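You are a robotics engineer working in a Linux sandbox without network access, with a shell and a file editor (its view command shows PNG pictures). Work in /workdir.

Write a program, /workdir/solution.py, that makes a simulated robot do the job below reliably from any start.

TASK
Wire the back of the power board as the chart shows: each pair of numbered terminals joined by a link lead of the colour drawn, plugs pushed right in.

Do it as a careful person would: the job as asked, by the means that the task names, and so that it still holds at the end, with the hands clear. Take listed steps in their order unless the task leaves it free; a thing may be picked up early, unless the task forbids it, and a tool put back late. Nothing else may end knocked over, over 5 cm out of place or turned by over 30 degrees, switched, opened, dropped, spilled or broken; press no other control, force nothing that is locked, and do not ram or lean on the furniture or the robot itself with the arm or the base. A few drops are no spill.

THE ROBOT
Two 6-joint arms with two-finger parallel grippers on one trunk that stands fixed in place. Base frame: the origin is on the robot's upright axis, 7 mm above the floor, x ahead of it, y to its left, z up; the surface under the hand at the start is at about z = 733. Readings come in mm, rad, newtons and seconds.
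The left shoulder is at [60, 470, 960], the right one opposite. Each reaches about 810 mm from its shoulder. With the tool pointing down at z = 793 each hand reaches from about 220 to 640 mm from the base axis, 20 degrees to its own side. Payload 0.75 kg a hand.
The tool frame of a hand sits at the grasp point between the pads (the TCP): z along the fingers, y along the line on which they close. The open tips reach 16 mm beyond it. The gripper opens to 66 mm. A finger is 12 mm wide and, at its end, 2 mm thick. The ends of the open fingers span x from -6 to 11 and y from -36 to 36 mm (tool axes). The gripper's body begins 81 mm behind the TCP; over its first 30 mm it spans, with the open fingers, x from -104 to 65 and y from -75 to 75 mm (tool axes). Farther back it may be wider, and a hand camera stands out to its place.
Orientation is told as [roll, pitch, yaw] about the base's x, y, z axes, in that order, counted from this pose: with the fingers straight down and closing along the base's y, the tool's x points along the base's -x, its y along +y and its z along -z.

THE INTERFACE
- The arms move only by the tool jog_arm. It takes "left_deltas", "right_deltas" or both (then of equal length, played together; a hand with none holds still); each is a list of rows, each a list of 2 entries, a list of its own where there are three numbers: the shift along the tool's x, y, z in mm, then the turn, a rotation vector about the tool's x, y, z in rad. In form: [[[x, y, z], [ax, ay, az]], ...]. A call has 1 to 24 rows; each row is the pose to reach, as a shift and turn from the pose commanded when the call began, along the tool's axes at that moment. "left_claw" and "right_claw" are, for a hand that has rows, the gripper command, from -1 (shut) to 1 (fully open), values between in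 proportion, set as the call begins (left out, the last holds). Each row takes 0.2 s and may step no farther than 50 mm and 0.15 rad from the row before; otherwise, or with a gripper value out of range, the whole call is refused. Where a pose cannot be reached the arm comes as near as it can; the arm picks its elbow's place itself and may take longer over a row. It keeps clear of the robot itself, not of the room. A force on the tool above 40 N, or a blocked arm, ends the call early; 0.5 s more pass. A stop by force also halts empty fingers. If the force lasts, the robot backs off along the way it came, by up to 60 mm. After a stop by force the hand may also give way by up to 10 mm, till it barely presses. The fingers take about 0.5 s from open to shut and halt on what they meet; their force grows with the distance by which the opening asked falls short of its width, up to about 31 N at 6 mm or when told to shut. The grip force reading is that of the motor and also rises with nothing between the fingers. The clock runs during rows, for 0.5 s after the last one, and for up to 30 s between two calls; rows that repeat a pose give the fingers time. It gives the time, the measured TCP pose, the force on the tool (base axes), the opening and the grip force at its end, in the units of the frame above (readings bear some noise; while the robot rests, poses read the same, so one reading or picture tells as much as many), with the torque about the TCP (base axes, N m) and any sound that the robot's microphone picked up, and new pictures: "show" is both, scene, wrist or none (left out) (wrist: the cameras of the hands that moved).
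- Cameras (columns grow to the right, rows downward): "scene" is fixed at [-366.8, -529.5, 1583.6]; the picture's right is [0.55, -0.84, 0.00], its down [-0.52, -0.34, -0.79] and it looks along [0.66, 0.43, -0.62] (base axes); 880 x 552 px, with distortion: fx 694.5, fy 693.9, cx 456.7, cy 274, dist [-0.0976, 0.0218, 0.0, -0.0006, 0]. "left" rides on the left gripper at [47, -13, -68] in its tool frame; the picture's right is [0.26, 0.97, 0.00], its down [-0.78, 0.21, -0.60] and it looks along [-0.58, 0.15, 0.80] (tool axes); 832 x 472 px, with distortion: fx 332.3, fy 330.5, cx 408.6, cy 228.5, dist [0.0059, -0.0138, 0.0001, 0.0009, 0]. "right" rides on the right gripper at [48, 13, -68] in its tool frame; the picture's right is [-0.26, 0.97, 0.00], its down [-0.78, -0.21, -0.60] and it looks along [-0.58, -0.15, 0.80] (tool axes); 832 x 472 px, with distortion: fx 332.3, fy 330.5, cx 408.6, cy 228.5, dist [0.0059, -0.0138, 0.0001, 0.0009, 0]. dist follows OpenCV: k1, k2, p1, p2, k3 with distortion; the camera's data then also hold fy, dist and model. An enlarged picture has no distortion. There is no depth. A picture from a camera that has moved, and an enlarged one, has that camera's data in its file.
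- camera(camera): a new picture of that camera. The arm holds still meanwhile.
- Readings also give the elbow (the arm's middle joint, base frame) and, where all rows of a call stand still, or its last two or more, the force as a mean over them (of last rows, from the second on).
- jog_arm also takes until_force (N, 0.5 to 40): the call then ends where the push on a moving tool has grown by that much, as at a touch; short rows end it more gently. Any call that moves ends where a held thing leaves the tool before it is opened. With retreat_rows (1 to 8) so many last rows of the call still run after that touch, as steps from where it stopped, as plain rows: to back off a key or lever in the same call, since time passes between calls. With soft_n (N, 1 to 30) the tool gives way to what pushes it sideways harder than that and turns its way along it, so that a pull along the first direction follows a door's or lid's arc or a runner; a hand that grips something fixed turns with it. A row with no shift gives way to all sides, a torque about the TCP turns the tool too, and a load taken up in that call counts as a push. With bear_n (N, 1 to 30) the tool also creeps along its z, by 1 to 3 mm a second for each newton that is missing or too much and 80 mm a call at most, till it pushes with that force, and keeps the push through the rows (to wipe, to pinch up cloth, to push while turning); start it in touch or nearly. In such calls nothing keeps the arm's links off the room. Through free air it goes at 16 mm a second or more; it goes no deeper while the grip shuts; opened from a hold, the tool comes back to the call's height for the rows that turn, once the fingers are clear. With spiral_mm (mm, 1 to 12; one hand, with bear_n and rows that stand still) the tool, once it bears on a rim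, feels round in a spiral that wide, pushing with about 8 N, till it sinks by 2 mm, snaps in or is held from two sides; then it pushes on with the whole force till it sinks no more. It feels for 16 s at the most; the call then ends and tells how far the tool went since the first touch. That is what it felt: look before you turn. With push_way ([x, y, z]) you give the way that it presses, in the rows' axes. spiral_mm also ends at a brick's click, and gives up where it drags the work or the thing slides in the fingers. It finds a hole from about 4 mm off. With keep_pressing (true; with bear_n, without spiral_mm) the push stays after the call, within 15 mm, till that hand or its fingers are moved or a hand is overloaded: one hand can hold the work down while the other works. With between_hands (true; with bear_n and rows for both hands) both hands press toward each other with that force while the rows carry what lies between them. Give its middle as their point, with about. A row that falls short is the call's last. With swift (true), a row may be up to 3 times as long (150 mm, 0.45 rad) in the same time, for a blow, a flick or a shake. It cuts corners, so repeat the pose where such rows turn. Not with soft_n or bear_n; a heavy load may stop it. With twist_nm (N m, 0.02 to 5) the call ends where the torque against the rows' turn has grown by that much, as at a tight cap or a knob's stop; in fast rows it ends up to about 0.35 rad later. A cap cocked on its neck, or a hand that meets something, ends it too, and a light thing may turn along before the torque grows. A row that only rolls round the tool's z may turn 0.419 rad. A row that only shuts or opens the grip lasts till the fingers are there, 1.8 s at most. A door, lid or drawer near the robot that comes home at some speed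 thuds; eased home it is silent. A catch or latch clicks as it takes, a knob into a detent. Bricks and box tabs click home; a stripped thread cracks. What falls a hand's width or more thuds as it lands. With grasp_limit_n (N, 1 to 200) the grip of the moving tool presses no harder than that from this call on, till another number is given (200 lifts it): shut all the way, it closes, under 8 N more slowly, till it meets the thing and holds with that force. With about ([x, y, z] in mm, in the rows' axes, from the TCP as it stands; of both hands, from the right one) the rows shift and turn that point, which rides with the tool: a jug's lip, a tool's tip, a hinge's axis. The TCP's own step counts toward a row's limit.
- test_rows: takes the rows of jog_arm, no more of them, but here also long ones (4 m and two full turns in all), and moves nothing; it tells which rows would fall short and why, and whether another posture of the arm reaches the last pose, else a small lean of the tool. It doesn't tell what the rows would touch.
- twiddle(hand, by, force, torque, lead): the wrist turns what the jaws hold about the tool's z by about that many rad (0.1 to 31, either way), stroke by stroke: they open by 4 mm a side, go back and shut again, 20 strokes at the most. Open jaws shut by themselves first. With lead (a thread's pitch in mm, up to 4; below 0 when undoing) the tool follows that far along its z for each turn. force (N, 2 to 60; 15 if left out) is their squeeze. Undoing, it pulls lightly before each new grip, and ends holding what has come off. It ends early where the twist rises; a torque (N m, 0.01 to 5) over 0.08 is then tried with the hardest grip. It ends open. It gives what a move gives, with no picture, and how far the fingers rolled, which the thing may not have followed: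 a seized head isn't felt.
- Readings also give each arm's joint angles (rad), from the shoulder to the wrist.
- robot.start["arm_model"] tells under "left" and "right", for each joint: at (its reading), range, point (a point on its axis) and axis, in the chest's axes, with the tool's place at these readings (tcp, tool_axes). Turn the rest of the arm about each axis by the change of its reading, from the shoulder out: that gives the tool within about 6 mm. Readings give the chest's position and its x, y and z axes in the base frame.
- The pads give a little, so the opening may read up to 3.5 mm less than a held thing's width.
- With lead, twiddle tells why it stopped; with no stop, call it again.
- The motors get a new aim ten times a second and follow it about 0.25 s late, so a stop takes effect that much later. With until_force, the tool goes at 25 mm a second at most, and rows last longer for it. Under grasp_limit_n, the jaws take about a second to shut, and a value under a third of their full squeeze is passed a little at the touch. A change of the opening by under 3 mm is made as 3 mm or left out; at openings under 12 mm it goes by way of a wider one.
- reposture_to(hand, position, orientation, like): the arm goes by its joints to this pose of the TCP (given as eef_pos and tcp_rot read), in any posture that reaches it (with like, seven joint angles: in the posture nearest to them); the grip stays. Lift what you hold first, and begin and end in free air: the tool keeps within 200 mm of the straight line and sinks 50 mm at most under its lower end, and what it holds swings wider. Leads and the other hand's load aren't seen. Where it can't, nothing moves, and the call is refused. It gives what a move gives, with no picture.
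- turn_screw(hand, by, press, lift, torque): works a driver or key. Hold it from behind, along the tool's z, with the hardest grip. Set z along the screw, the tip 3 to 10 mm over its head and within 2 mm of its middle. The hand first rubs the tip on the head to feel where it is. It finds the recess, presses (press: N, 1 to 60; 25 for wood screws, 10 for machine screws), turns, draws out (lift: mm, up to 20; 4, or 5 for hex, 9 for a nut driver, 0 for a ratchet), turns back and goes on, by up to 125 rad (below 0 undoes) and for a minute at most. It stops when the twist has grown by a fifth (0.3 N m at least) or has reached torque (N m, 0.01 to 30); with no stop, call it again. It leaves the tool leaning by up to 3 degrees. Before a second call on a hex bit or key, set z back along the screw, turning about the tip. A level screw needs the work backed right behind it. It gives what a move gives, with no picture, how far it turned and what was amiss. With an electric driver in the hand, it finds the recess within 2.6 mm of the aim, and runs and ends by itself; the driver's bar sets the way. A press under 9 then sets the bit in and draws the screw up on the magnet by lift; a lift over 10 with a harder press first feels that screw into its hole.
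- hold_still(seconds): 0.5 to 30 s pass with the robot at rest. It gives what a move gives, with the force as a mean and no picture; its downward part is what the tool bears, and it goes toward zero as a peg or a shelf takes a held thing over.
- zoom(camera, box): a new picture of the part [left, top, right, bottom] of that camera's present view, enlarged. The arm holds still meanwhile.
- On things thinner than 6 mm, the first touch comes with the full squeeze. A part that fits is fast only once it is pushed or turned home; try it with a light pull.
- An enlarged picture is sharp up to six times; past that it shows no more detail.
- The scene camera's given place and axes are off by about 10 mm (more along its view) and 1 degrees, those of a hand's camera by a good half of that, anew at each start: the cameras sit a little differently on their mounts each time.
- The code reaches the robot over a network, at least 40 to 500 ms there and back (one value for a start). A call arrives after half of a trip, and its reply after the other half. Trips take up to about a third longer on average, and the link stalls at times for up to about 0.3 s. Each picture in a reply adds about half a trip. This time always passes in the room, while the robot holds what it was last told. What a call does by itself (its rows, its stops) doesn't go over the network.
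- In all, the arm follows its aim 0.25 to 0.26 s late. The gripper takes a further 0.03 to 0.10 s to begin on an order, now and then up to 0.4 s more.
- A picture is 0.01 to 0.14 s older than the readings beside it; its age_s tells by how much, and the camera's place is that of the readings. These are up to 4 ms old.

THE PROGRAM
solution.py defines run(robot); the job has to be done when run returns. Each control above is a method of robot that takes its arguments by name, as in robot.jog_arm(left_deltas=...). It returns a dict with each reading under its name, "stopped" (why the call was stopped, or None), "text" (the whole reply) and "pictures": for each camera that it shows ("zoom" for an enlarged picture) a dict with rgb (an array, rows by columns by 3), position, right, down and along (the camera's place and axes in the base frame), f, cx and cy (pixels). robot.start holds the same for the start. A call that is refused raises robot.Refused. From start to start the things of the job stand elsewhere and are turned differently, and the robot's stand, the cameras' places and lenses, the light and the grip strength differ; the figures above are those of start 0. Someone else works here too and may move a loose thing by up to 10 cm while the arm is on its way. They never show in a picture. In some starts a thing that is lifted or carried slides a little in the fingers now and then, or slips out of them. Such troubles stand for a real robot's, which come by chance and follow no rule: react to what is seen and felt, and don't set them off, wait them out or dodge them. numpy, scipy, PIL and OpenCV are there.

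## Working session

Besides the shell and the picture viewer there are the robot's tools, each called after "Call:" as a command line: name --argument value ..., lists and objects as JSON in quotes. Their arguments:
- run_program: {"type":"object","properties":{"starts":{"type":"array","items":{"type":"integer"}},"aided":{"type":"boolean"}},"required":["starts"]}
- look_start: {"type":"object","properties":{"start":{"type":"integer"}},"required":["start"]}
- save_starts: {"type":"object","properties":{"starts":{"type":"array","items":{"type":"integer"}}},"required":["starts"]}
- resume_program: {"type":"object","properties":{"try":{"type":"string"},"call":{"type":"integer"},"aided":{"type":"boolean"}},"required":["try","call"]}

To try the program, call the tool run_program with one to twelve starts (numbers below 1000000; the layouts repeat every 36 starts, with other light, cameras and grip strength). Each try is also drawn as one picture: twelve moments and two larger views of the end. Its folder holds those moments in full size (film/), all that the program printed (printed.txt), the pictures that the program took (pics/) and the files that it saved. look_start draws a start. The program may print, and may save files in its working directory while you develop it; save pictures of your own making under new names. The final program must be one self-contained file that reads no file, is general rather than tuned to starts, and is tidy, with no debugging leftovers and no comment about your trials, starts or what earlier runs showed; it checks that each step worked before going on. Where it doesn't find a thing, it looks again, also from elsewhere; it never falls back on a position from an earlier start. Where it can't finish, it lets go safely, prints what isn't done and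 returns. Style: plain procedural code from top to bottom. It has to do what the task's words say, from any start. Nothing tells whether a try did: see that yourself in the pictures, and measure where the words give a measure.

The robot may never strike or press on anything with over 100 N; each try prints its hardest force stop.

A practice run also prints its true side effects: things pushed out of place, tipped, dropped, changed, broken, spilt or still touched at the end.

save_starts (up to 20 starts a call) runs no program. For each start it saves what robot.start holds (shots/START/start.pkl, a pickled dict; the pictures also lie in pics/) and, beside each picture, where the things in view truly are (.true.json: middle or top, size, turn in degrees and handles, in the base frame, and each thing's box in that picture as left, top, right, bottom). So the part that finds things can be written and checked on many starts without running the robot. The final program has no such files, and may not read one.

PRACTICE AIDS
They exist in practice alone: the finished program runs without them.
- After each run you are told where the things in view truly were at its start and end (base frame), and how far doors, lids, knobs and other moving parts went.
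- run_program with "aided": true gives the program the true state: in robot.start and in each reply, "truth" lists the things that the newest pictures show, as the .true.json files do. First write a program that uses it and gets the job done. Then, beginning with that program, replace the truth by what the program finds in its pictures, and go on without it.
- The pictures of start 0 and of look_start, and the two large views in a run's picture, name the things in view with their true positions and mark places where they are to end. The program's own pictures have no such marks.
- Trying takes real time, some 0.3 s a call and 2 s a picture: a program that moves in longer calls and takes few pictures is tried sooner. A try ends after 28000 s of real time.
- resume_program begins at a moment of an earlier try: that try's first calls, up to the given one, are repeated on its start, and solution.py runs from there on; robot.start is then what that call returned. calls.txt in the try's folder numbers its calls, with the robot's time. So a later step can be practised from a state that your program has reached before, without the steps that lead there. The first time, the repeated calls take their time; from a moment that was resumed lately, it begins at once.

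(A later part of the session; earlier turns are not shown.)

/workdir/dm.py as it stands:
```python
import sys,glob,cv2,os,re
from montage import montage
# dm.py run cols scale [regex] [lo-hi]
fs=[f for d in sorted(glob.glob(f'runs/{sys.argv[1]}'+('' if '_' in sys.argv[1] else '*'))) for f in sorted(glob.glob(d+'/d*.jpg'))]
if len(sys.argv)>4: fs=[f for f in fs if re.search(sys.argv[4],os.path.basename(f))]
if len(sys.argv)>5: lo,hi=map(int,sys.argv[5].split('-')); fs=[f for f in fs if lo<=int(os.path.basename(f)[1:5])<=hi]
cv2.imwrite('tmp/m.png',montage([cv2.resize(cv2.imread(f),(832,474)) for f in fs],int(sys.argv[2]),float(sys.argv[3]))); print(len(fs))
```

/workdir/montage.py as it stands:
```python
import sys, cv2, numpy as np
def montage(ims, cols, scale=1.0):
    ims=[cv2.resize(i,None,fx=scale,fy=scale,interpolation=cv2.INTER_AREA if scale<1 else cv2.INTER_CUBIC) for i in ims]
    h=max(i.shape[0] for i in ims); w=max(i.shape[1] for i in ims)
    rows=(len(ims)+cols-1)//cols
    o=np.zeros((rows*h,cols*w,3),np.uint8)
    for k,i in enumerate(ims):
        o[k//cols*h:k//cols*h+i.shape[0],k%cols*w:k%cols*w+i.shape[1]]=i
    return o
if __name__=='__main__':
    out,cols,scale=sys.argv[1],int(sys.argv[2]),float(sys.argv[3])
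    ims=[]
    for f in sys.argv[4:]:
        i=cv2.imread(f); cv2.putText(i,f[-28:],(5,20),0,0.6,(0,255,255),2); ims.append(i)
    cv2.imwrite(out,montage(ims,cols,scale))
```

Call:
run_program --starts '[7,1,20,3,5,6,8,9,11,13,14,15]' --aided true

```text
start 7: the program ran to its end; ended at 2680 s after 1751 calls; force stops 2, the hardest at 61 N; side effects: pw board tipped; picture: runs/039_start7/film.png
truly, at the start (base frame, mm): yellow link lead middle [589.0, 401.0, 739.0]; yellow link plug middle [534.0, 454.0, 741.0], turned 52.0 degrees; yellow link plug middle [514.0, 429.0, 741.0], turned 52.0 degrees; green link lead middle [482.0, 242.0, 749.0]; green link plug middle [390.0, 265.0, 752.0], turned 128.0 degrees; green link plug middle [361.0, 237.0, 752.0], turned 84.0 degrees; red link lead middle [464.0, 168.0, 750.0]; red link plug middle [398.0, 201.0, 752.0], turned 64.0 degrees; red link plug middle [399.0, 164.0, 752.0], turned 98.0 degrees; black link lead middle [457.0, 113.0, 749.0]; black link plug middle [332.0, 147.0, 752.0], turned 41.0 degrees; black link plug middle [376.0, 96.0, 752.0], turned 112.0 degrees; yellow link lead middle [676.0, -605.0, 739.0]; yellow link plug middle [599.0, -590.0, 741.0], turned 91.0 degrees; yellow link plug middle [600.0, -622.0, 741.0], turned 91.0 degrees; black link lead middle [477.0, -373.0, 749.0]
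truly, at the end (base frame, mm): yellow link lead middle [321.0, -117.0, 780.0]; yellow link plug middle [372.0, -82.0, 785.0], turned 92.0 degrees; yellow link plug middle [367.0, -188.0, 803.0], turned 60.0 degrees; green link lead middle [346.0, -66.0, 766.0]; green link plug middle [338.0, -24.0, 758.0], turned -100.0 degrees; green link plug middle [379.0, 19.0, 762.0], turned 46.0 degrees; red link lead middle [301.0, -10.0, 771.0]; red link plug middle [363.0, -31.0, 798.0], turned -78.0 degrees; red link plug middle [356.0, 18.0, 808.0], turned 119.0 degrees; black link lead middle [358.0, -116.0, 759.0]; black link plug middle [387.0, -222.0, 767.0], turned -70.0 degrees; black link plug middle [368.0, 18.0, 785.0], turned 83.0 degrees; yellow link lead middle [345.0, -89.0, 803.0]; yellow link plug middle [368.0, -134.0, 798.0], turned 88.0 degrees; yellow link plug middle [360.0, -83.0, 808.0], turned -84.0 degrees; black link lead middle [371.0, -181.0, 769.0]
taken
[1335] revisit 13
[1380] Socket 13: stopped in row 6 (right hand): the force on the tool passed
[1389] While putting a plug down: stopped in row 7 (right hand): the force on the tool passed its limit 
[1411] Socket 13: a plug was not where it had been seen
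[1431] Socket 13: a plug was not where it had been seen
[1451] Socket 13: a plug was not where it had been seen
[1475] Socket 13: a plug was not where it had been seen
[1510] Socket 13: a plug was not where it had been seen
[1540] Socket 13: a plug was not where it had been seen
[1576] Socket 13: a plug was not where it had been seen
[1603] Socket 13: a plug was not where it had been seen
[1621] Socket 13: a plug was not where it had been seen
[1641] Socket 13: a plug was not where it had been seen
[1666] Socket 13: a plug was not where it had been seen
[1691] Socket 13: a plug was not where it had been seen
[1728] Socket 13: a plug was not where it had been seen
Traceback (most recent call last):
  File "solution.py", line 1759, in run
    _run(Spy(robot))
    ~~~~^^^^^^^^^^^^
  File "solution.py", line 1589, in run
    wire(lead)
    ~~~~^^^^^^
  File "solution.py", line 1679, in g
    r=f(*a,**k)
  File "solution.py", line 1553, in wire
    fit_plug(lead, number)
    ~~~~~~~~^^^^^^^^^^^^^^
  File "solution.py", line 1679, in g
    r=f(*a,**k)
  File "solution.py", line 1499, in fit_plug
    plug, hand = search(lead)
                 ~~~~~~^^^^^^
  File "solution.py", line 1679, in g
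    r=f(*a,**k)
  File "solution.py", line 1471, in search
    for plug in loose_plugs(view, lead.colour, 1 if lead.anchor and len(lead.tried) < 2 else 2, doubt):
                ~~~~~~~~~~~^^^^^^^^^^^^^^^^^^^^^^^^^^^^^^^^^^^^^^^^^^^^^^^^^^^^^^^^^^^^^^^^^^^^^^^^^^^
  File "solution.py", line 1679, in g
    r=f(*a,**k)
  File "solution.py", line 985, in loose_plugs
    plug = recognise([look_at(view.hand, middle(guess), 42)], guess)
                      ~~~~~~~^^^^^^^^^^^^^^^^^^^^^^^^^^^^^^
  File "solution.py", line 939, in look_at
    return look(hand, np.r_[centre - size, centre + size])
  File "solution.py", line 1679, in g
    r=f(*a,**k)
  File "solution.py", line 340, in look
    view = as_view(W.robot.zoom(camera=hand, box=[int(round(b)) for b in box])["pictures"]["zoom"])
                   ~~~~~~~~~~~~^^^^^^^^^^^^^^^^^^^^^^^^^^^^^^^^^^^^^^^^^^^^^^^
  File "solution.py", line 1604, in f
    if DBG.n>1750: raise TimeoutError('call cap')
                   ^^^^^^^^^^^^^^^^^^^^^^^^^^^^^^
TimeoutError: call cap

start 1: the program ran to its end; ended at 2744 s after 1751 calls; force stops 0; side effects: none; picture: runs/039_start1/film.png
truly, at the start (base frame, mm): yellow link lead middle [718.0, 501.0, 732.0]; yellow link plug middle [652.0, 546.0, 735.0], turned 67.0 degrees; yellow link plug middle [639.0, 516.0, 735.0], turned 67.0 degrees; green link lead middle [478.0, 468.0, 744.0]; green link plug middle [363.0, 466.0, 747.0], turned 99.0 degrees; green link plug middle [367.0, 435.0, 747.0], turned 95.0 degrees; red link lead middle [461.0, 403.0, 744.0]; red link plug middle [390.0, 425.0, 747.0], turned 95.0 degrees; red link plug middle [396.0, 355.0, 747.0], turned 110.0 degrees; black link lead middle [490.0, 338.0, 744.0]; black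 link plug middle [379.0, 329.0, 747.0], turned 100.0 degrees; black link plug middle [400.0, 241.0, 747.0], turned 121.0 degrees; yellow link lead middle [594.0, -442.0, 732.0]; yellow link plug middle [505.0, -420.0, 735.0], turned 94.0 degrees; yellow link plug middle [531.0, -487.0, 735.0], turned 93.0 degrees; black link lead middle [562.0, -141.0, 744.0]
truly, at the end (base frame, mm): yellow link lead middle [540.0, 108.0, 810.0]; yellow link plug middle [557.0, 123.0, 792.0], turned 86.0 degrees; yellow link plug middle [552.0, 67.0, 793.0], turned -107.0 degrees; green link lead middle [550.0, 117.0, 831.0]; green link plug middle [490.0, 223.0, 792.0], turned 88.0 degrees; green link plug middle [569.0, -26.0, 792.0], turned -140.0 degrees; red link lead middle [564.0, 200.0, 809.0]; red link plug middle [539.0, 177.0, 792.0], turned -73.0 degrees; red link plug middle [544.0, 230.0, 792.0], turned 96.0 degrees; black link lead middle [514.0, 67.0, 799.0]; black link plug middle [521.0, 63.0, 793.0], turned 82.0 degrees; black link plug middle [522.0, 6.0, 792.0], turned -162.0 degrees; yellow link lead middle [542.0, 82.0, 821.0]; yellow link plug middle [530.0, 120.0, 792.0], turned -153.0 degrees; yellow link plug middle [565.0, 11.0, 792.0], turned -133.0 degrees; black link lead middle [492.0, 88.0, 814.0]
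[199] Socket 8: a plug was not where it had been seen
[779] rake True
[799] rake True
[818] rake True
[837] rake True
[1218] rake False
[1218] rake False
[1224] rake True
[1236] rake False
[1250] Socket 9 is empty again
[1250] Socket 7 is empty again
[1250] Socket 14 is empty again
[1255] revisit 9
[1294] Socket 9: a plug was not where it had been seen
[1341] Socket 9: a plug was not where it had been seen
[1381] Socket 9: a plug was not where it had been seen
[1418] Socket 9: a plug was not where it had been seen
[1465] Socket 9: a plug was not where it had been seen
[1509] Socket 9: a plug was not where it had been seen
[1535] Socket 9: a plug was not where it had been seen
[1579] Socket 9: a plug was not where it had been seen
[1638] Socket 9: a yellow plug lies where it cannot be taken
[1644] revisit 7
[1691] Socket 7: a plug sits askew in the fingers
[1694] SNAG
[1732] Socket 7: a plug was not where it had been seen
Traceback (most recent call last):
  File "solution.py", line 1759, in run
    _run(Spy(robot))
    ~~~~^^^^^^^^^^^^
  File "solution.py", line 1589, in run
    wire(lead)
    ~~~~^^^^^^
  File "solution.py", line 1679, in g
    r=f(*a,**k)
  File "solution.py", line 1553, in wire
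    fit_plug(lead, number)
    ~~~~~~~~^^^^^^^^^^^^^^
  File "solution.py", line 1679, in g
    r=f(*a,**k)
  File "solution.py", line 1499, in fit_plug
    plug, hand = search(lead)
                 ~~~~~~^^^^^^
  File "solution.py", line 1679, in g
    r=f(*a,**k)
  File "solution.py", line 1471, in search
    for plug in loose_plugs(view, lead.colour, 1 if lead.anchor and len(lead.tried) < 2 else 2, doubt):
                ~~~~~~~~~~~^^^^^^^^^^^^^^^^^^^^^^^^^^^^^^^^^^^^^^^^^^^^^^^^^^^^^^^^^^^^^^^^^^^^^^^^^^^
  File "solution.py", line 1679, in g
    r=f(*a,**k)
  File "solution.py", line 985, in loose_plugs
    plug = recognise([look_at(view.hand, middle(guess), 42)], guess)
                      ~~~~~~~^^^^^^^^^^^^^^^^^^^^^^^^^^^^^^
  File "solution.py", line 939, in look_at
    return look(hand, np.r_[centre - size, centre + size])
  File "solution.py", line 1679, in g
    r=f(*a,**k)
  File "solution.py", line 340, in look
    view = as_view(W.robot.zoom(camera=hand, box=[int(round(b)) for b in box])["pictures"]["zoom"])
                   ~~~~~~~~~~~~^^^^^^^^^^^^^^^^^^^^^^^^^^^^^^^^^^^^^^^^^^^^^^^
  File "solution.py", line 1604, in f
    if DBG.n>1750: raise TimeoutError('call cap')
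                   ^^^^^^^^^^^^^^^^^^^^^^^^^^^^^^
TimeoutError: call cap

start 20: the program ran to its end; ended at 1646 s after 1144 calls; force stops 0; side effects: none; picture: runs/039_start20/film.png
truly, at the start (base frame, mm): yellow link lead middle [676.0, 336.0, 734.0]; yellow link plug middle [609.0, 375.0, 737.0], turned 67.0 degrees; yellow link plug middle [601.0, 324.0, 737.0], turned 118.0 degrees; green link lead middle [432.0, 224.0, 745.0]; green link plug middle [311.0, 251.0, 748.0], turned 89.0 degrees; green link plug middle [340.0, 215.0, 748.0], turned 76.0 degrees; red link lead middle [343.0, 143.0, 748.0]; red link plug middle [334.0, 193.0, 748.0], turned 43.0 degrees; red link plug middle [295.0, 215.0, 748.0], turned 29.0 degrees; black link lead middle [416.0, 115.0, 745.0]; black link plug middle [305.0, 121.0, 748.0], turned 89.0 degrees; black link plug middle [303.0, 92.0, 748.0], turned 87.0 degrees; yellow link lead middle [605.0, -683.0, 734.0]; yellow link plug middle [553.0, -625.0, 737.0], turned 53.0 degrees; yellow link plug middle [534.0, -650.0, 737.0], turned 53.0 degrees; black link lead middle [405.0, -369.0, 745.0]
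truly, at the end (base frame, mm): yellow link lead middle [418.0, -166.0, 814.0]; yellow link plug middle [427.0, -205.0, 791.0], turned -6.0 degrees; yellow link plug middle [412.0, -99.0, 791.0], turned -124.0 degrees; green link lead middle [402.0, -113.0, 810.0]; green link plug middle [426.0, -241.0, 791.0], turned -41.0 degrees; green link plug middle [390.0, 3.0, 791.0], turned 111.0 degrees; red link lead middle [442.0, -29.0, 857.0]; red link plug middle [429.0, -48.0, 791.0], turned -105.0 degrees; red link plug middle [442.0, 1.0, 791.0], turned 31.0 degrees; black link lead middle [398.0, -109.0, 815.0]; black link plug middle [385.0, -239.0, 791.0], turned -24.0 degrees; black link plug middle [416.0, 2.0, 791.0], turned 101.0 degrees; yellow link lead middle [458.0, -145.0, 801.0]; yellow link plug middle [424.0, -151.0, 791.0], turned 95.0 degrees; yellow link plug middle [438.0, -100.0, 791.0], turned -93.0 degrees; black link lead middle [371.0, -183.0, 794.0]
[276] rake True
[294] rake True
[312] rake True
[331] rake True
[1100] revisit 9
[1123] All seven links are plugged in.
[1144] END z 791.0 odd {5: None, 6: None, 10: None, 12: None}

start 3: the program ran to its end; ended at 1860 s after 1163 calls; force stops 0; side effects: none; picture: runs/039_start3/film.png
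truly, at the start (base frame, mm): yellow link lead middle [607.0, 560.0, 743.0]; yellow link plug middle [545.0, 600.0, 746.0], turned 67.0 degrees; yellow link plug middle [531.0, 588.0, 746.0], turned 66.0 degrees; green link lead middle [437.0, 401.0, 754.0]; green link plug middle [344.0, 421.0, 757.0], turned 94.0 degrees; green link plug middle [312.0, 407.0, 757.0], turned 101.0 degrees; red link lead middle [366.0, 360.0, 755.0]; red link plug middle [294.0, 328.0, 757.0], turned 137.0 degrees; red link plug middle [325.0, 320.0, 757.0], turned 98.0 degrees; black link lead middle [475.0, 285.0, 754.0]; black link plug middle [354.0, 282.0, 757.0], turned 97.0 degrees; black link plug middle [383.0, 239.0, 757.0], turned 120.0 degrees; yellow link lead middle [668.0, -512.0, 743.0]; yellow link plug middle [608.0, -467.0, 746.0], turned 83.0 degrees; yellow link plug middle [578.0, -526.0, 746.0], turned 88.0 degrees; black link lead middle [444.0, -171.0, 754.0]
truly, at the end (base frame, mm): yellow link lead middle [501.0, 39.0, 858.0]; yellow link plug middle [470.0, 12.0, 801.0], turned -127.0 degrees; yellow link plug middle [480.0, 67.0, 801.0], turned 61.0 degrees; green link lead middle [441.0, 69.0, 817.0]; green link plug middle [424.0, 170.0, 801.0], turned 76.0 degrees; green link plug middle [477.0, -80.0, 802.0], turned 138.0 degrees; red link lead middle [503.0, 139.0, 837.0]; red link plug middle [467.0, 120.0, 801.0], turned -116.0 degrees; red link plug middle [477.0, 171.0, 802.0], turned 84.0 degrees; black link lead middle [436.0, 53.0, 813.0]; black link plug middle [450.0, 170.0, 801.0], turned 64.0 degrees; black link plug middle [435.0, -81.0, 801.0], turned 148.0 degrees; yellow link lead middle [486.0, 15.0, 850.0]; yellow link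 plug middle [476.0, -43.0, 802.0], turned 101.0 degrees; yellow link plug middle [453.0, 66.0, 802.0], turned -97.0 degrees; black link lead middle [412.0, -6.0, 800.0]
[1117] Socket 11 is empty again
[1117] revisit 11
[1144] All seven links are plugged in.
[1163] END z 801.0 odd {5: None, 6: None, 10: None, 12: None}

start 5: the program ran to its end; ended at 1960 s after 1106 calls; force stops 0; side effects: none; picture: runs/039_start5/film.png
truly, at the start (base frame, mm): yellow link lead middle [433.0, 564.0, 751.0]; yellow link plug middle [369.0, 613.0, 753.0], turned 69.0 degrees; yellow link plug middle [358.0, 583.0, 753.0], turned 70.0 degrees; green link lead middle [431.0, 449.0, 761.0]; green link plug middle [316.0, 430.0, 765.0], turned 138.0 degrees; green link plug middle [338.0, 428.0, 764.0], turned 123.0 degrees; red link lead middle [414.0, 366.0, 762.0]; red link plug middle [330.0, 395.0, 765.0], turned 76.0 degrees; red link plug middle [371.0, 353.0, 764.0], turned 58.0 degrees; black link lead middle [449.0, 317.0, 762.0]; black link plug middle [350.0, 305.0, 765.0], turned 96.0 degrees; black link plug middle [364.0, 234.0, 765.0], turned 153.0 degrees; yellow link lead middle [545.0, -388.0, 751.0]; yellow link plug middle [475.0, -424.0, 753.0], turned 129.0 degrees; yellow link plug middle [495.0, -449.0, 753.0], turned 128.0 degrees; black link lead middle [495.0, -155.0, 762.0]
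truly, at the end (base frame, mm): yellow link lead middle [501.0, 57.0, 822.0]; yellow link plug middle [497.0, 45.0, 807.0], turned -75.0 degrees; yellow link plug middle [506.0, 98.0, 807.0], turned 76.0 degrees; green link lead middle [466.0, 90.0, 832.0]; green link plug middle [507.0, -44.0, 807.0], turned 124.0 degrees; green link plug middle [449.0, 197.0, 807.0], turned 69.0 degrees; red link lead middle [530.0, 168.0, 848.0]; red link plug middle [501.0, 199.0, 807.0], turned 102.0 degrees; red link plug middle [492.0, 149.0, 807.0], turned 67.0 degrees; black link lead middle [536.0, 4.0, 836.0]; black link plug middle [467.0, 44.0, 807.0], turned 68.0 degrees; black link plug middle [464.0, -10.0, 807.0], turned 144.0 degrees; yellow link lead middle [525.0, 46.0, 852.0]; yellow link plug middle [480.0, 97.0, 807.0], turned -63.0 degrees; black link lead middle [453.0, 63.0, 827.0]; black link plug middle [475.0, 198.0, 807.0], turned 63.0 degrees
[994] Socket 13: a plug sits askew in the fingers
[1087] All seven links are plugged in.
[1106] END z 807.0 odd {2: None, 5: None, 6: None, 14: None}

start 6: the program ran to its end; ended at 1930 s after 1362 calls; force stops 0; side effects: none; picture: runs/039_start6/film.png
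truly, at the start (base frame, mm): yellow link lead middle [649.0, 440.0, 744.0]; yellow link plug middle [548.0, 451.0, 747.0], turned 86.0 degrees; yellow link plug middle [618.0, 398.0, 747.0], turned 70.0 degrees; green link lead middle [444.0, 285.0, 757.0]; green link plug middle [377.0, 333.0, 759.0], turned 131.0 degrees; green link plug middle [333.0, 326.0, 759.0], turned 35.0 degrees; red link lead middle [427.0, 267.0, 756.0]; red link plug middle [346.0, 267.0, 759.0], turned 90.0 degrees; red link plug middle [377.0, 234.0, 759.0], turned 84.0 degrees; black link lead middle [446.0, 212.0, 757.0]; black link plug middle [330.0, 230.0, 759.0], turned 65.0 degrees; black link plug middle [363.0, 154.0, 759.0], turned 153.0 degrees; yellow link lead middle [362.0, -557.0, 744.0]; yellow link plug middle [284.0, -537.0, 747.0], turned 84.0 degrees; yellow link plug middle [283.0, -580.0, 747.0], turned 99.0 degrees; black link lead middle [410.0, -319.0, 756.0]
truly, at the end (base frame, mm): yellow link lead middle [453.0, -92.0, 835.0]; yellow link plug middle [462.0, -154.0, 805.0], turned -177.0 degrees; yellow link plug middle [448.0, -40.0, 805.0], turned 160.0 degrees; green link lead middle [435.0, -47.0, 833.0]; green link plug middle [459.0, -192.0, 805.0], turned 56.0 degrees; green link plug middle [429.0, 70.0, 805.0], turned 51.0 degrees; red link lead middle [508.0, 30.0, 853.0]; red link plug middle [484.0, 66.0, 805.0], turned 72.0 degrees; red link plug middle [468.0, 14.0, 805.0], turned 74.0 degrees; black link lead middle [420.0, -40.0, 805.0]; black link plug middle [416.0, -189.0, 805.0], turned 26.0 degrees; black link plug middle [456.0, 68.0, 805.0], turned 38.0 degrees; yellow link lead middle [508.0, -68.0, 854.0]; yellow link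 plug middle [476.0, -42.0, 805.0], turned 77.0 degrees; yellow link plug middle [460.0, -96.0, 805.0], turned 106.0 degrees; black link lead middle [418.0, -113.0, 814.0]
[554] rake True
[572] rake True
[590] rake True
[608] rake True
[700] rake True
[854] rake True
[872] rake True
[891] rake True
[1209] rake True
[1227] rake True
[1246] rake True
[1264] rake True
[1293] revisit 6
[1319] revisit 13
[1343] All seven links are plugged in.
[1362] END z 805.0 odd {5: None, 6: None, 10: None, 12: None}

start 8: the program ran to its end; ended at 2274 s after 1328 calls; force stops 0; side effects: none; picture: runs/039_start8/film.png
truly, at the start (base frame, mm): yellow link lead middle [627.0, 507.0, 748.0]; yellow link plug middle [550.0, 487.0, 751.0], turned 116.0 degrees; yellow link plug middle [564.0, 458.0, 751.0], turned 116.0 degrees; green link lead middle [430.0, 367.0, 760.0]; green link plug middle [331.0, 395.0, 763.0], turned 96.0 degrees; green link plug middle [305.0, 361.0, 763.0], turned 89.0 degrees; red link lead middle [359.0, 340.0, 760.0]; red link plug middle [282.0, 330.0, 763.0], turned 124.0 degrees; red link plug middle [310.0, 316.0, 763.0], turned 130.0 degrees; black link lead middle [435.0, 244.0, 760.0]; black link plug middle [321.0, 274.0, 763.0], turned 114.0 degrees; black link plug middle [324.0, 213.0, 763.0], turned 103.0 degrees; yellow link lead middle [666.0, -489.0, 748.0]; yellow link plug middle [593.0, -522.0, 751.0], turned 125.0 degrees; yellow link plug middle [611.0, -548.0, 751.0], turned 125.0 degrees; black link lead middle [428.0, -214.0, 763.0]
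truly, at the end (base frame, mm): yellow link lead middle [444.0, 20.0, 815.0]; yellow link plug middle [451.0, -24.0, 808.0], turned 32.0 degrees; yellow link plug middle [462.0, 31.0, 808.0], turned 55.0 degrees; green link lead middle [408.0, 22.0, 819.0]; green link plug middle [458.0, -119.0, 808.0], turned 15.0 degrees; green link plug middle [406.0, 137.0, 808.0], turned 48.0 degrees; red link lead middle [465.0, 110.0, 872.0]; red link plug middle [461.0, 138.0, 808.0], turned 70.0 degrees; red link plug middle [450.0, 86.0, 808.0], turned 39.0 degrees; black link lead middle [412.0, 26.0, 819.0]; black link plug middle [433.0, 137.0, 808.0], turned 85.0 degrees; black link plug middle [415.0, -120.0, 811.0], turned 147.0 degrees; yellow link lead middle [474.0, -14.0, 827.0]; yellow link plug middle [458.0, -81.0, 808.0], turned 91.0 degrees; yellow link plug middle [435.0, 30.0, 808.0], turned -99.0 degrees; black link lead middle [435.0, -72.0, 814.0]
[325] rake True
[346] rake True
[365] rake True
[384] rake True
[934] rake True
[952] rake True
[970] rake True
[988] rake True
[1159] Socket 11 is empty again
[1163] revisit 9
[1203] revisit 11
[1260] rake True
[1282] revisit 14
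[1309] All seven links are plugged in.
[1328] END z 808.0 odd {5: None, 6: None, 10: None, 12: None, 14: np.float64(3.0)}

start 9: the program ran to its end; ended at 1734 s after 1168 calls; force stops 0; side effects: none; picture: runs/039_start9/film.png
truly, at the start (base frame, mm): yellow link lead middle [696.0, 550.0, 750.0]; yellow link plug middle [624.0, 516.0, 753.0], turned 126.0 degrees; yellow link plug middle [643.0, 490.0, 753.0], turned 126.0 degrees; green link lead middle [485.0, 307.0, 763.0]; green link plug middle [411.0, 337.0, 765.0], turned 63.0 degrees; green link plug middle [367.0, 357.0, 765.0], turned 58.0 degrees; red link lead middle [433.0, 283.0, 762.0]; red link plug middle [366.0, 308.0, 765.0], turned 83.0 degrees; red link plug middle [367.0, 276.0, 765.0], turned 115.0 degrees; black link lead middle [441.0, 207.0, 762.0]; black link plug middle [329.0, 224.0, 765.0], turned 38.0 degrees; black link plug middle [367.0, 128.0, 765.0], turned 105.0 degrees; yellow link lead middle [531.0, -642.0, 750.0]; yellow link plug middle [467.0, -594.0, 753.0], turned 65.0 degrees; yellow link plug middle [453.0, -623.0, 753.0], turned 65.0 degrees; black link lead middle [503.0, -300.0, 762.0]
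truly, at the end (base frame, mm): yellow link lead middle [519.0, -73.0, 829.0]; yellow link plug middle [495.0, -11.0, 811.0], turned -1.0 degrees; yellow link plug middle [521.0, -124.0, 811.0], turned 20.0 degrees; green link lead middle [485.0, -26.0, 830.0]; green link plug middle [521.0, -162.0, 811.0], turned 73.0 degrees; green link plug middle [464.0, 97.0, 811.0], turned 58.0 degrees; red link lead middle [544.0, 64.0, 866.0]; red link plug middle [520.0, 99.0, 811.0], turned 54.0 degrees; red link plug middle [510.0, 45.0, 811.0], turned 99.0 degrees; black link lead middle [487.0, -22.0, 840.0]; black link plug middle [492.0, 98.0, 811.0], turned 61.0 degrees; black link plug middle [477.0, -164.0, 811.0], turned 90.0 degrees; yellow link lead middle [544.0, -43.0, 825.0]; yellow link plug middle [513.0, -66.0, 811.0], turned 104.0 degrees; yellow link plug middle [523.0, -10.0, 811.0], turned -94.0 degrees; black link lead middle [461.0, -97.0, 809.0]
[1075] rake True
[1096] rake True
[1108] rake False
[1108] rake False
[1125] revisit 13
[1149] All seven links are plugged in.
[1168] END z 811.0 odd {5: None, 6: None, 10: None, 12: None}

start 11: the program ran to its end; ended at 2010 s after 1439 calls; force stops 0; side effects: none; picture: runs/039_start11/film.png
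truly, at the start (base frame, mm): yellow link lead middle [454.0, 575.0, 743.0]; yellow link plug middle [383.0, 546.0, 746.0], turned 118.0 degrees; yellow link plug middle [398.0, 517.0, 746.0], turned 118.0 degrees; green link lead middle [441.0, 356.0, 756.0]; green link plug middle [345.0, 374.0, 758.0], turned 93.0 degrees; green link plug middle [326.0, 355.0, 758.0], turned 104.0 degrees; red link lead middle [410.0, 278.0, 755.0]; red link plug middle [364.0, 329.0, 758.0], turned 48.0 degrees; red link plug middle [345.0, 303.0, 758.0], turned 29.0 degrees; black link lead middle [427.0, 262.0, 756.0]; black link plug middle [309.0, 235.0, 758.0], turned 133.0 degrees; black link plug middle [333.0, 219.0, 758.0], turned 91.0 degrees; yellow link lead middle [709.0, -346.0, 743.0]; yellow link plug middle [629.0, -394.0, 746.0], turned 142.0 degrees; yellow link plug middle [672.0, -393.0, 746.0], turned 117.0 degrees; black link lead middle [479.0, -218.0, 755.0]
truly, at the end (base frame, mm): yellow link lead middle [494.0, 16.0, 870.0]; yellow link plug middle [481.0, -20.0, 802.0], turned -125.0 degrees; yellow link plug middle [491.0, 34.0, 802.0], turned 53.0 degrees; green link lead middle [452.0, 29.0, 815.0]; green link plug middle [432.0, 137.0, 802.0], turned 41.0 degrees; green link plug middle [491.0, -112.0, 802.0], turned -134.0 degrees; red link lead middle [507.0, 107.0, 855.0]; red link plug middle [477.0, 88.0, 802.0], turned -146.0 degrees; red link plug middle [486.0, 140.0, 802.0], turned 75.0 degrees; black link lead middle [441.0, 26.0, 814.0]; black link plug middle [449.0, -114.0, 802.0], turned 52.0 degrees; black link plug middle [459.0, 138.0, 802.0], turned 66.0 degrees; yellow link lead middle [711.0, -347.0, 743.0]; yellow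 link plug middle [636.0, -398.0, 746.0], turned 142.0 degrees; yellow link plug middle [672.0, -394.0, 746.0], turned 120.0 degrees; black link lead middle [438.0, -51.0, 807.0]
[326] Socket 11: a plug was not where it had been seen
[345] Socket 11: a plug was not where it had been seen
[364] Socket 11: a plug was not where it had been seen
[383] Socket 11: a plug was not where it had been seen
[407] Socket 11: a plug was not where it had been seen
[425] Socket 11: a plug was not where it had been seen
[453] Socket 11: a plug was not where it had been seen
[475] Socket 11: a plug was not where it had been seen
[500] Socket 11: a plug was not where it had been seen
[534] Socket 11: the right hand lost its plug
[1207] Socket 11: the right hand lost its plug
[1231] Socket 11: a plug was not where it had been seen
[1250] Socket 11: a plug was not where it had been seen
[1269] Socket 11: a plug was not where it had been seen
[1292] Socket 11: a plug was not where it had been seen
[1310] Socket 11: a plug was not where it had been seen
[1333] Socket 11: a plug was not where it had been seen
[1356] Socket 11: a plug was not where it had been seen
[1383] Socket 11: a plug was not where it had been seen
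[1407] Socket 11: a plug was not where it had been seen
[1420] Not done: 7 to 11 (yellow)
[1439] END z 802.0 odd {5: None, 6: None, 7: None, 10: None, 11: None, 12: None}

start 13: the program ran to its end; ended at 2207 s after 1611 calls; force stops 0; side effects: none; picture: runs/039_start13/film.png
truly, at the start (base frame, mm): yellow link lead middle [719.0, 560.0, 746.0]; yellow link plug middle [661.0, 601.0, 749.0], turned 87.0 degrees; yellow link plug middle [634.0, 568.0, 749.0], turned 71.0 degrees; green link lead middle [476.0, 340.0, 758.0]; green link plug middle [388.0, 353.0, 761.0], turned 126.0 degrees; green link plug middle [380.0, 376.0, 760.0], turned 111.0 degrees; red link lead middle [425.0, 302.0, 758.0]; red link plug middle [337.0, 338.0, 761.0], turned 70.0 degrees; red link plug middle [385.0, 267.0, 761.0], turned 84.0 degrees; black link lead middle [461.0, 242.0, 758.0]; black link plug middle [346.0, 254.0, 761.0], turned 92.0 degrees; black link plug middle [346.0, 223.0, 761.0], turned 92.0 degrees; yellow link lead middle [643.0, -473.0, 746.0]; yellow link plug middle [564.0, -469.0, 749.0], turned 98.0 degrees; yellow link plug middle [569.0, -500.0, 749.0], turned 98.0 degrees; black link lead middle [461.0, -205.0, 759.0]
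truly, at the end (base frame, mm): yellow link lead middle [520.0, -7.0, 843.0]; yellow link plug middle [482.0, -20.0, 804.0], turned -142.0 degrees; yellow link plug middle [493.0, 33.0, 804.0], turned 74.0 degrees; green link lead middle [453.0, 26.0, 830.0]; green link plug middle [490.0, -111.0, 807.0], turned -66.0 degrees; green link plug middle [437.0, 135.0, 804.0], turned 52.0 degrees; red link lead middle [515.0, 103.0, 855.0]; red link plug middle [490.0, 136.0, 804.0], turned 103.0 degrees; red link plug middle [480.0, 85.0, 804.0], turned 64.0 degrees; black link lead middle [446.0, 22.0, 824.0]; black link plug middle [464.0, 135.0, 804.0], turned 78.0 degrees; black link plug middle [448.0, -112.0, 805.0], turned 112.0 degrees; yellow link lead middle [506.0, -14.0, 865.0]; yellow link plug middle [466.0, 32.0, 804.0], turned 84.0 degrees; yellow link plug middle [489.0, -75.0, 804.0], turned 93.0 degrees; black link lead middle [475.0, -71.0, 818.0]
[1034] rake True
[1051] Socket 13: stopped in row 5 (right hand): the held thing left the tool
[1063] revisit 13
[1082] Socket 13: a plug's tail could not be taken
[1092] revisit 13
[1111] Socket 13: a plug's tail could not be taken
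[1121] revisit 13
[1137] Socket 13: a plug's tail could not be taken
[1147] revisit 13
[1172] Socket 13: a plug's tail could not be taken
[1182] revisit 13
[1202] Socket 13: a plug's tail could not be taken
[1212] revisit 13
[1231] Socket 13: a plug's tail could not be taken
[1241] revisit 13
[1263] Socket 13: a plug's tail could not be taken
[1273] revisit 13
[1292] Socket 13: a plug's tail could not be taken
[1312] revisit 13
[1331] Socket 13: a plug's tail could not be taken
[1341] revisit 13
[1358] Socket 13: a plug's tail could not be taken
[1368] revisit 13
[1386] Socket 13: a plug's tail could not be taken
[1396] revisit 13
[1413] Socket 13: a plug's tail could not be taken
[1423] revisit 13
[1441] Socket 13: a plug's tail could not be taken
[1451] revisit 13
[1468] Socket 13: a plug's tail could not be taken
[1478] revisit 13
[1494] Socket 13: a plug's tail could not be taken
[1504] revisit 13
[1520] Socket 13: a plug's tail could not be taken
[1530] revisit 13
[1553] Socket 13: a plug's tail could not be taken
[1563] revisit 13
[1581] Socket 13: a plug's tail could not be taken
[1592] Not done: 3 to 13 (green)
[1611] END z 804.0 odd {5: None, 6: None, 10: None, 12: None, 13: np.float64(3.0)}

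start 14: the program ran to its end; ended at 1939 s after 1093 calls; force stops 0; side effects: none; picture: runs/039_start14/film.png
truly, at the start (base frame, mm): yellow link lead middle [705.0, 356.0, 733.0]; yellow link plug middle [638.0, 393.0, 736.0], turned 65.0 degrees; yellow link plug middle [625.0, 364.0, 736.0], turned 65.0 degrees; green link lead middle [529.0, 215.0, 744.0]; green link plug middle [425.0, 239.0, 747.0], turned 99.0 degrees; red link lead middle [464.0, 188.0, 745.0]; red link plug middle [395.0, 209.0, 748.0], turned 86.0 degrees; red link plug middle [392.0, 178.0, 748.0], turned 86.0 degrees; black link lead middle [503.0, 134.0, 744.0]; black link plug middle [389.0, 140.0, 748.0], turned 88.0 degrees; black link plug middle [387.0, 109.0, 748.0], turned 88.0 degrees; yellow link lead middle [523.0, -602.0, 733.0]; yellow link plug middle [450.0, -633.0, 736.0], turned 124.0 degrees; yellow link plug middle [468.0, -659.0, 736.0], turned 124.0 degrees; black link lead middle [452.0, -362.0, 746.0]; black link plug middle [349.0, -301.0, 748.0], turned 119.0 degrees
truly, at the end (base frame, mm): yellow link lead middle [520.0, -145.0, 824.0]; yellow link plug middle [498.0, -97.0, 793.0], turned 54.0 degrees; yellow link plug middle [511.0, -211.0, 793.0], turned 119.0 degrees; green link lead middle [492.0, -96.0, 822.0]; green link plug middle [508.0, -248.0, 793.0], turned -37.0 degrees; green link plug middle [478.0, 12.0, 793.0], turned 131.0 degrees; red link lead middle [551.0, -24.0, 853.0]; red link plug middle [534.0, 8.0, 793.0], turned 69.0 degrees; red link plug middle [518.0, -43.0, 793.0], turned 66.0 degrees; black link lead middle [478.0, -105.0, 802.0]; black link plug middle [506.0, 10.0, 793.0],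 turned -121.0 degrees; black link plug middle [465.0, -245.0, 793.0], turned -177.0 degrees; yellow link lead middle [548.0, -130.0, 813.0]; yellow link plug middle [509.0, -153.0, 793.0], turned 99.0 degrees; yellow link plug middle [525.0, -99.0, 793.0], turned -61.0 degrees; black link lead middle [452.0, -195.0, 789.0]
[208] rake True
[1072] All seven links are plugged in.
[1093] END z 793.0 odd {1: None, 2: None, 3: None, 4: None, 5: None, 6: None, 7: None, 8: Non

start 15: the program ran to its end; ended at 1765 s after 1161 calls; force stops 0; side effects: none; picture: runs/039_start15/film.png
truly, at the start (base frame, mm): yellow link lead middle [693.0, 471.0, 745.0]; yellow link plug middle [617.0, 446.0, 747.0], turned 120.0 degrees; yellow link plug middle [633.0, 418.0, 747.0], turned 120.0 degrees; green link lead middle [487.0, 312.0, 756.0]; green link plug middle [372.0, 349.0, 759.0], turned 90.0 degrees; green link plug middle [383.0, 303.0, 759.0], turned 110.0 degrees; red link lead middle [427.0, 263.0, 756.0]; red link plug middle [361.0, 262.0, 759.0], turned 105.0 degrees; red link plug middle [354.0, 250.0, 759.0], turned 92.0 degrees; black link lead middle [455.0, 229.0, 757.0]; black link plug middle [343.0, 195.0, 759.0], turned 110.0 degrees; black link plug middle [355.0, 181.0, 759.0], turned 95.0 degrees; yellow link lead middle [543.0, -520.0, 745.0]; yellow link plug middle [453.0, -527.0, 747.0], turned 98.0 degrees; yellow link plug middle [485.0, -552.0, 747.0], turned 96.0 degrees; black link lead middle [501.0, -229.0, 756.0]
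truly, at the end (base frame, mm): yellow link lead middle [527.0, -67.0, 841.0]; yellow link plug middle [483.0, -9.0, 804.0], turned 14.0 degrees; yellow link plug middle [507.0, -120.0, 804.0], turned 36.0 degrees; green link lead middle [469.0, -15.0, 833.0]; green link plug middle [454.0, 96.0, 804.0], turned 57.0 degrees; green link plug middle [507.0, -157.0, 804.0], turned 135.0 degrees; red link lead middle [537.0, 62.0, 847.0]; red link plug middle [508.0, 97.0, 804.0], turned 57.0 degrees; red link plug middle [498.0, 45.0, 804.0], turned 78.0 degrees; black link lead middle [459.0, -16.0, 814.0]; black link plug middle [465.0, -157.0, 804.0], turned 43.0 degrees; black link plug middle [481.0, 96.0, 804.0], turned 72.0 degrees; yellow link lead middle [533.0, -33.0, 819.0]; yellow link plug middle [500.0, -64.0, 804.0], turned 102.0 degrees; yellow link plug middle [510.0, -9.0, 804.0], turned -96.0 degrees; black link lead middle [454.0, -113.0, 807.0]
[890] rake True
[908] rake True
[928] rake True
[946] rake True
[1118] revisit 14
[1142] All seven links are plugged in.
[1161] END z 804.0 odd {5: None, 6: None, 10: None, 12: None}
```

```bash
cd /workdir; grep -n '!!\|=== FIT\|SEATED\|PRESS\|back ' runs/039_start7/say.txt | cut -d: -f2- | cut -c1-130 | head -90
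```

```text
[64] === FIT red 1 left
[123] PRESS left gap 0.57 lean 0.46 w 6.26 d 621 F 3.7 was 4.1
[124] back [-22.  23. -16.] 0.48 0.48
[131] SEATED 1 True cord None [([494.0, 17.0, 795.0], 1)]
[131] === FIT red 4 left
[182] PRESS left gap 0.99 lean 0.37 w 6.26 d 648 F 5.6 was 3.2
[183] back [-22.  25. -13.] 0.38 0.38
[189] SEATED 4 True cord None [([480.0, -31.0, 795.0], 0)]
[191] === FIT yellow 9 right
[250] PRESS right gap 0.83 lean 0.46 w 5.94 d 544 F 4.2 was 4.9
[251] back [-25. -20. -16.] 0.47 0.47
[257] SEATED 9 True cord None [([475.0, -134.0, 795.0], 0)]
[257] === FIT yellow 8 right
[308] PRESS right gap 0.96 lean 0.35 w 6.26 d 586 F 1.4 was 4.2
[309] back [-25. -23. -13.] 0.36 0.36
[315] SEATED 8 True cord None [([489.0, -83.0, 795.0], 0)]
[317] === FIT yellow 11 right
[342] === FIT yellow 11 right
[400] PRESS right gap 0.64 lean 0.37 w 5.94 d 514 F 0.0 was 4.5
[401] back [-28. -19. -13.] 0.38 0.38
[407] SEATED 11 True cord None [([478.0, -188.0, 795.0], 0)]
[407] === FIT yellow 7 right
[456] PRESS right gap 0.33 lean 0.37 w 5.94 d 568 F 0.2 was 4.4
[457] back [-26. -21. -13.] 0.38 0.38
[463] SEATED 7 True cord None [([463.0, -82.0, 795.0], 0)]
[465] === FIT red 6 right
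[494] !! Socket 6: stopped in row 9 (right hand): the held thing left the tool; the commanded pose is now the measured one
[497] back [-0. -0.  0.] 0.64 0.64
[508] === FIT red 6 right
[531] !! Socket 6: the right hand lost its plug
[534] back [-0. -0.  0.] 0.32 0.32
[545] === FIT red 6 right
[599] PRESS right gap 0.72 lean 0.43 w 5.94 d 553 F 3.2 was 4.7
[600] back [-23. -24. -15.] 0.44 0.44
[606] SEATED 6 True cord None []
[606] === FIT red 5 right
[726] !! Socket 5: the pin did not go in
[735] back [-0. -0. -0.] 0.0 0.0
[743] !! revisit 5
[746] === FIT red 5 right
[827] PRESS right gap -0.15 lean 0.50 w 5.94 d 598 F 1.0 was 2.1
[828] back [-21. -24. -18.] 0.51 0.51
[834] SEATED 5 True cord [-0.33  0.94  0.  ] []
[836] === FIT black 12 right
[886] PRESS right gap 1.27 lean 0.42 w 5.94 d 485 F 3.4 was 4.1
[887] back [-26. -20. -15.] 0.43 0.43
[893] SEATED 12 True cord None []
[893] === FIT black 10 right
[940] PRESS right gap 1.02 lean 0.47 w 5.72 d 523 F 1.6 was 1.7
[941] back [-22. -23. -17.] 0.48 0.48
[947] SEATED 10 True cord None []
[949] === FIT black 2 right
[978] === FIT black 2 right
[1040] PRESS right gap 1.33 lean 0.39 w 6.26 d 647 F 1.3 was 3.2
[1041] back [-23. -24. -14.] 0.4 0.4
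[1047] SEATED 2 True cord None [([470.0, 19.0, 795.0], 0)]
[1047] === FIT black 14 right
[1081] !! Socket 14: a plug sits askew in the fingers
[1090] back [-0. -0. -0.] 0.0 0.0
[1098] === FIT black 14 right
[1148] PRESS right gap 1.59 lean 0.49 w 5.94 d 463 F 0.8 was 4.7
[1149] back [-31.  -6. -18.] 0.51 0.51
[1156] SEATED 14 True cord None [([439.0, -222.0, 795.0], 1)]
[1158] === FIT green 3 right
[1178] === FIT green 3 right
[1236] PRESS right gap 0.04 lean 0.44 w 5.94 d 630 F -0.8 was 4.9
[1237] back [-25. -21. -15.] 0.44 0.44
[1243] SEATED 3 True cord None [([443.0, 19.0, 795.0], 0)]
[1243] === FIT green 13 right
[1325] !! Socket 13: a plug's tail could not be taken
[1328] back [-31. -14.  -5.] 0.35 0.35
[1335] !! revisit 13
[1342] === FIT green 13 right
[1380] !! Socket 13: stopped in row 6 (right hand): the force on the tool passed its limit at 61 N (the readings are from after th
[1389] !! While putting a plug down: stopped in row 7 (right hand): the force on the tool passed its limit at 40 N (the readings a
[1390] back [-0.  0. -0.] 0.01 0.01
[1398] === FIT green 13 right
[1411] !! Socket 13: a plug was not where it had been seen
[1414] back [ 0. -0. -0.] 0.0 0.0
[1422] === FIT green 13 right
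[1431] !! Socket 13: a plug was not where it had been seen
[1434] back [-0.  0. -0.] 0.15 0.15
[1442] === FIT green 13 right
[1451] !! Socket 13: a plug was not where it had been seen
[1454] back [ 0. -0.  0.] 0.0 0.0
[1462] === FIT green 13 right
[1475] !! Socket 13: a plug was not where it had been seen
[1478] back [ 0.  0. -0.] 0.0 0.0
[1486] === FIT green 13 right
[1510] !! Socket 13: a plug was not where it had been seen
```

```bash
cd /workdir && python3 dm.py 039_start7 3 0.6 'board'
```

```text
7
```

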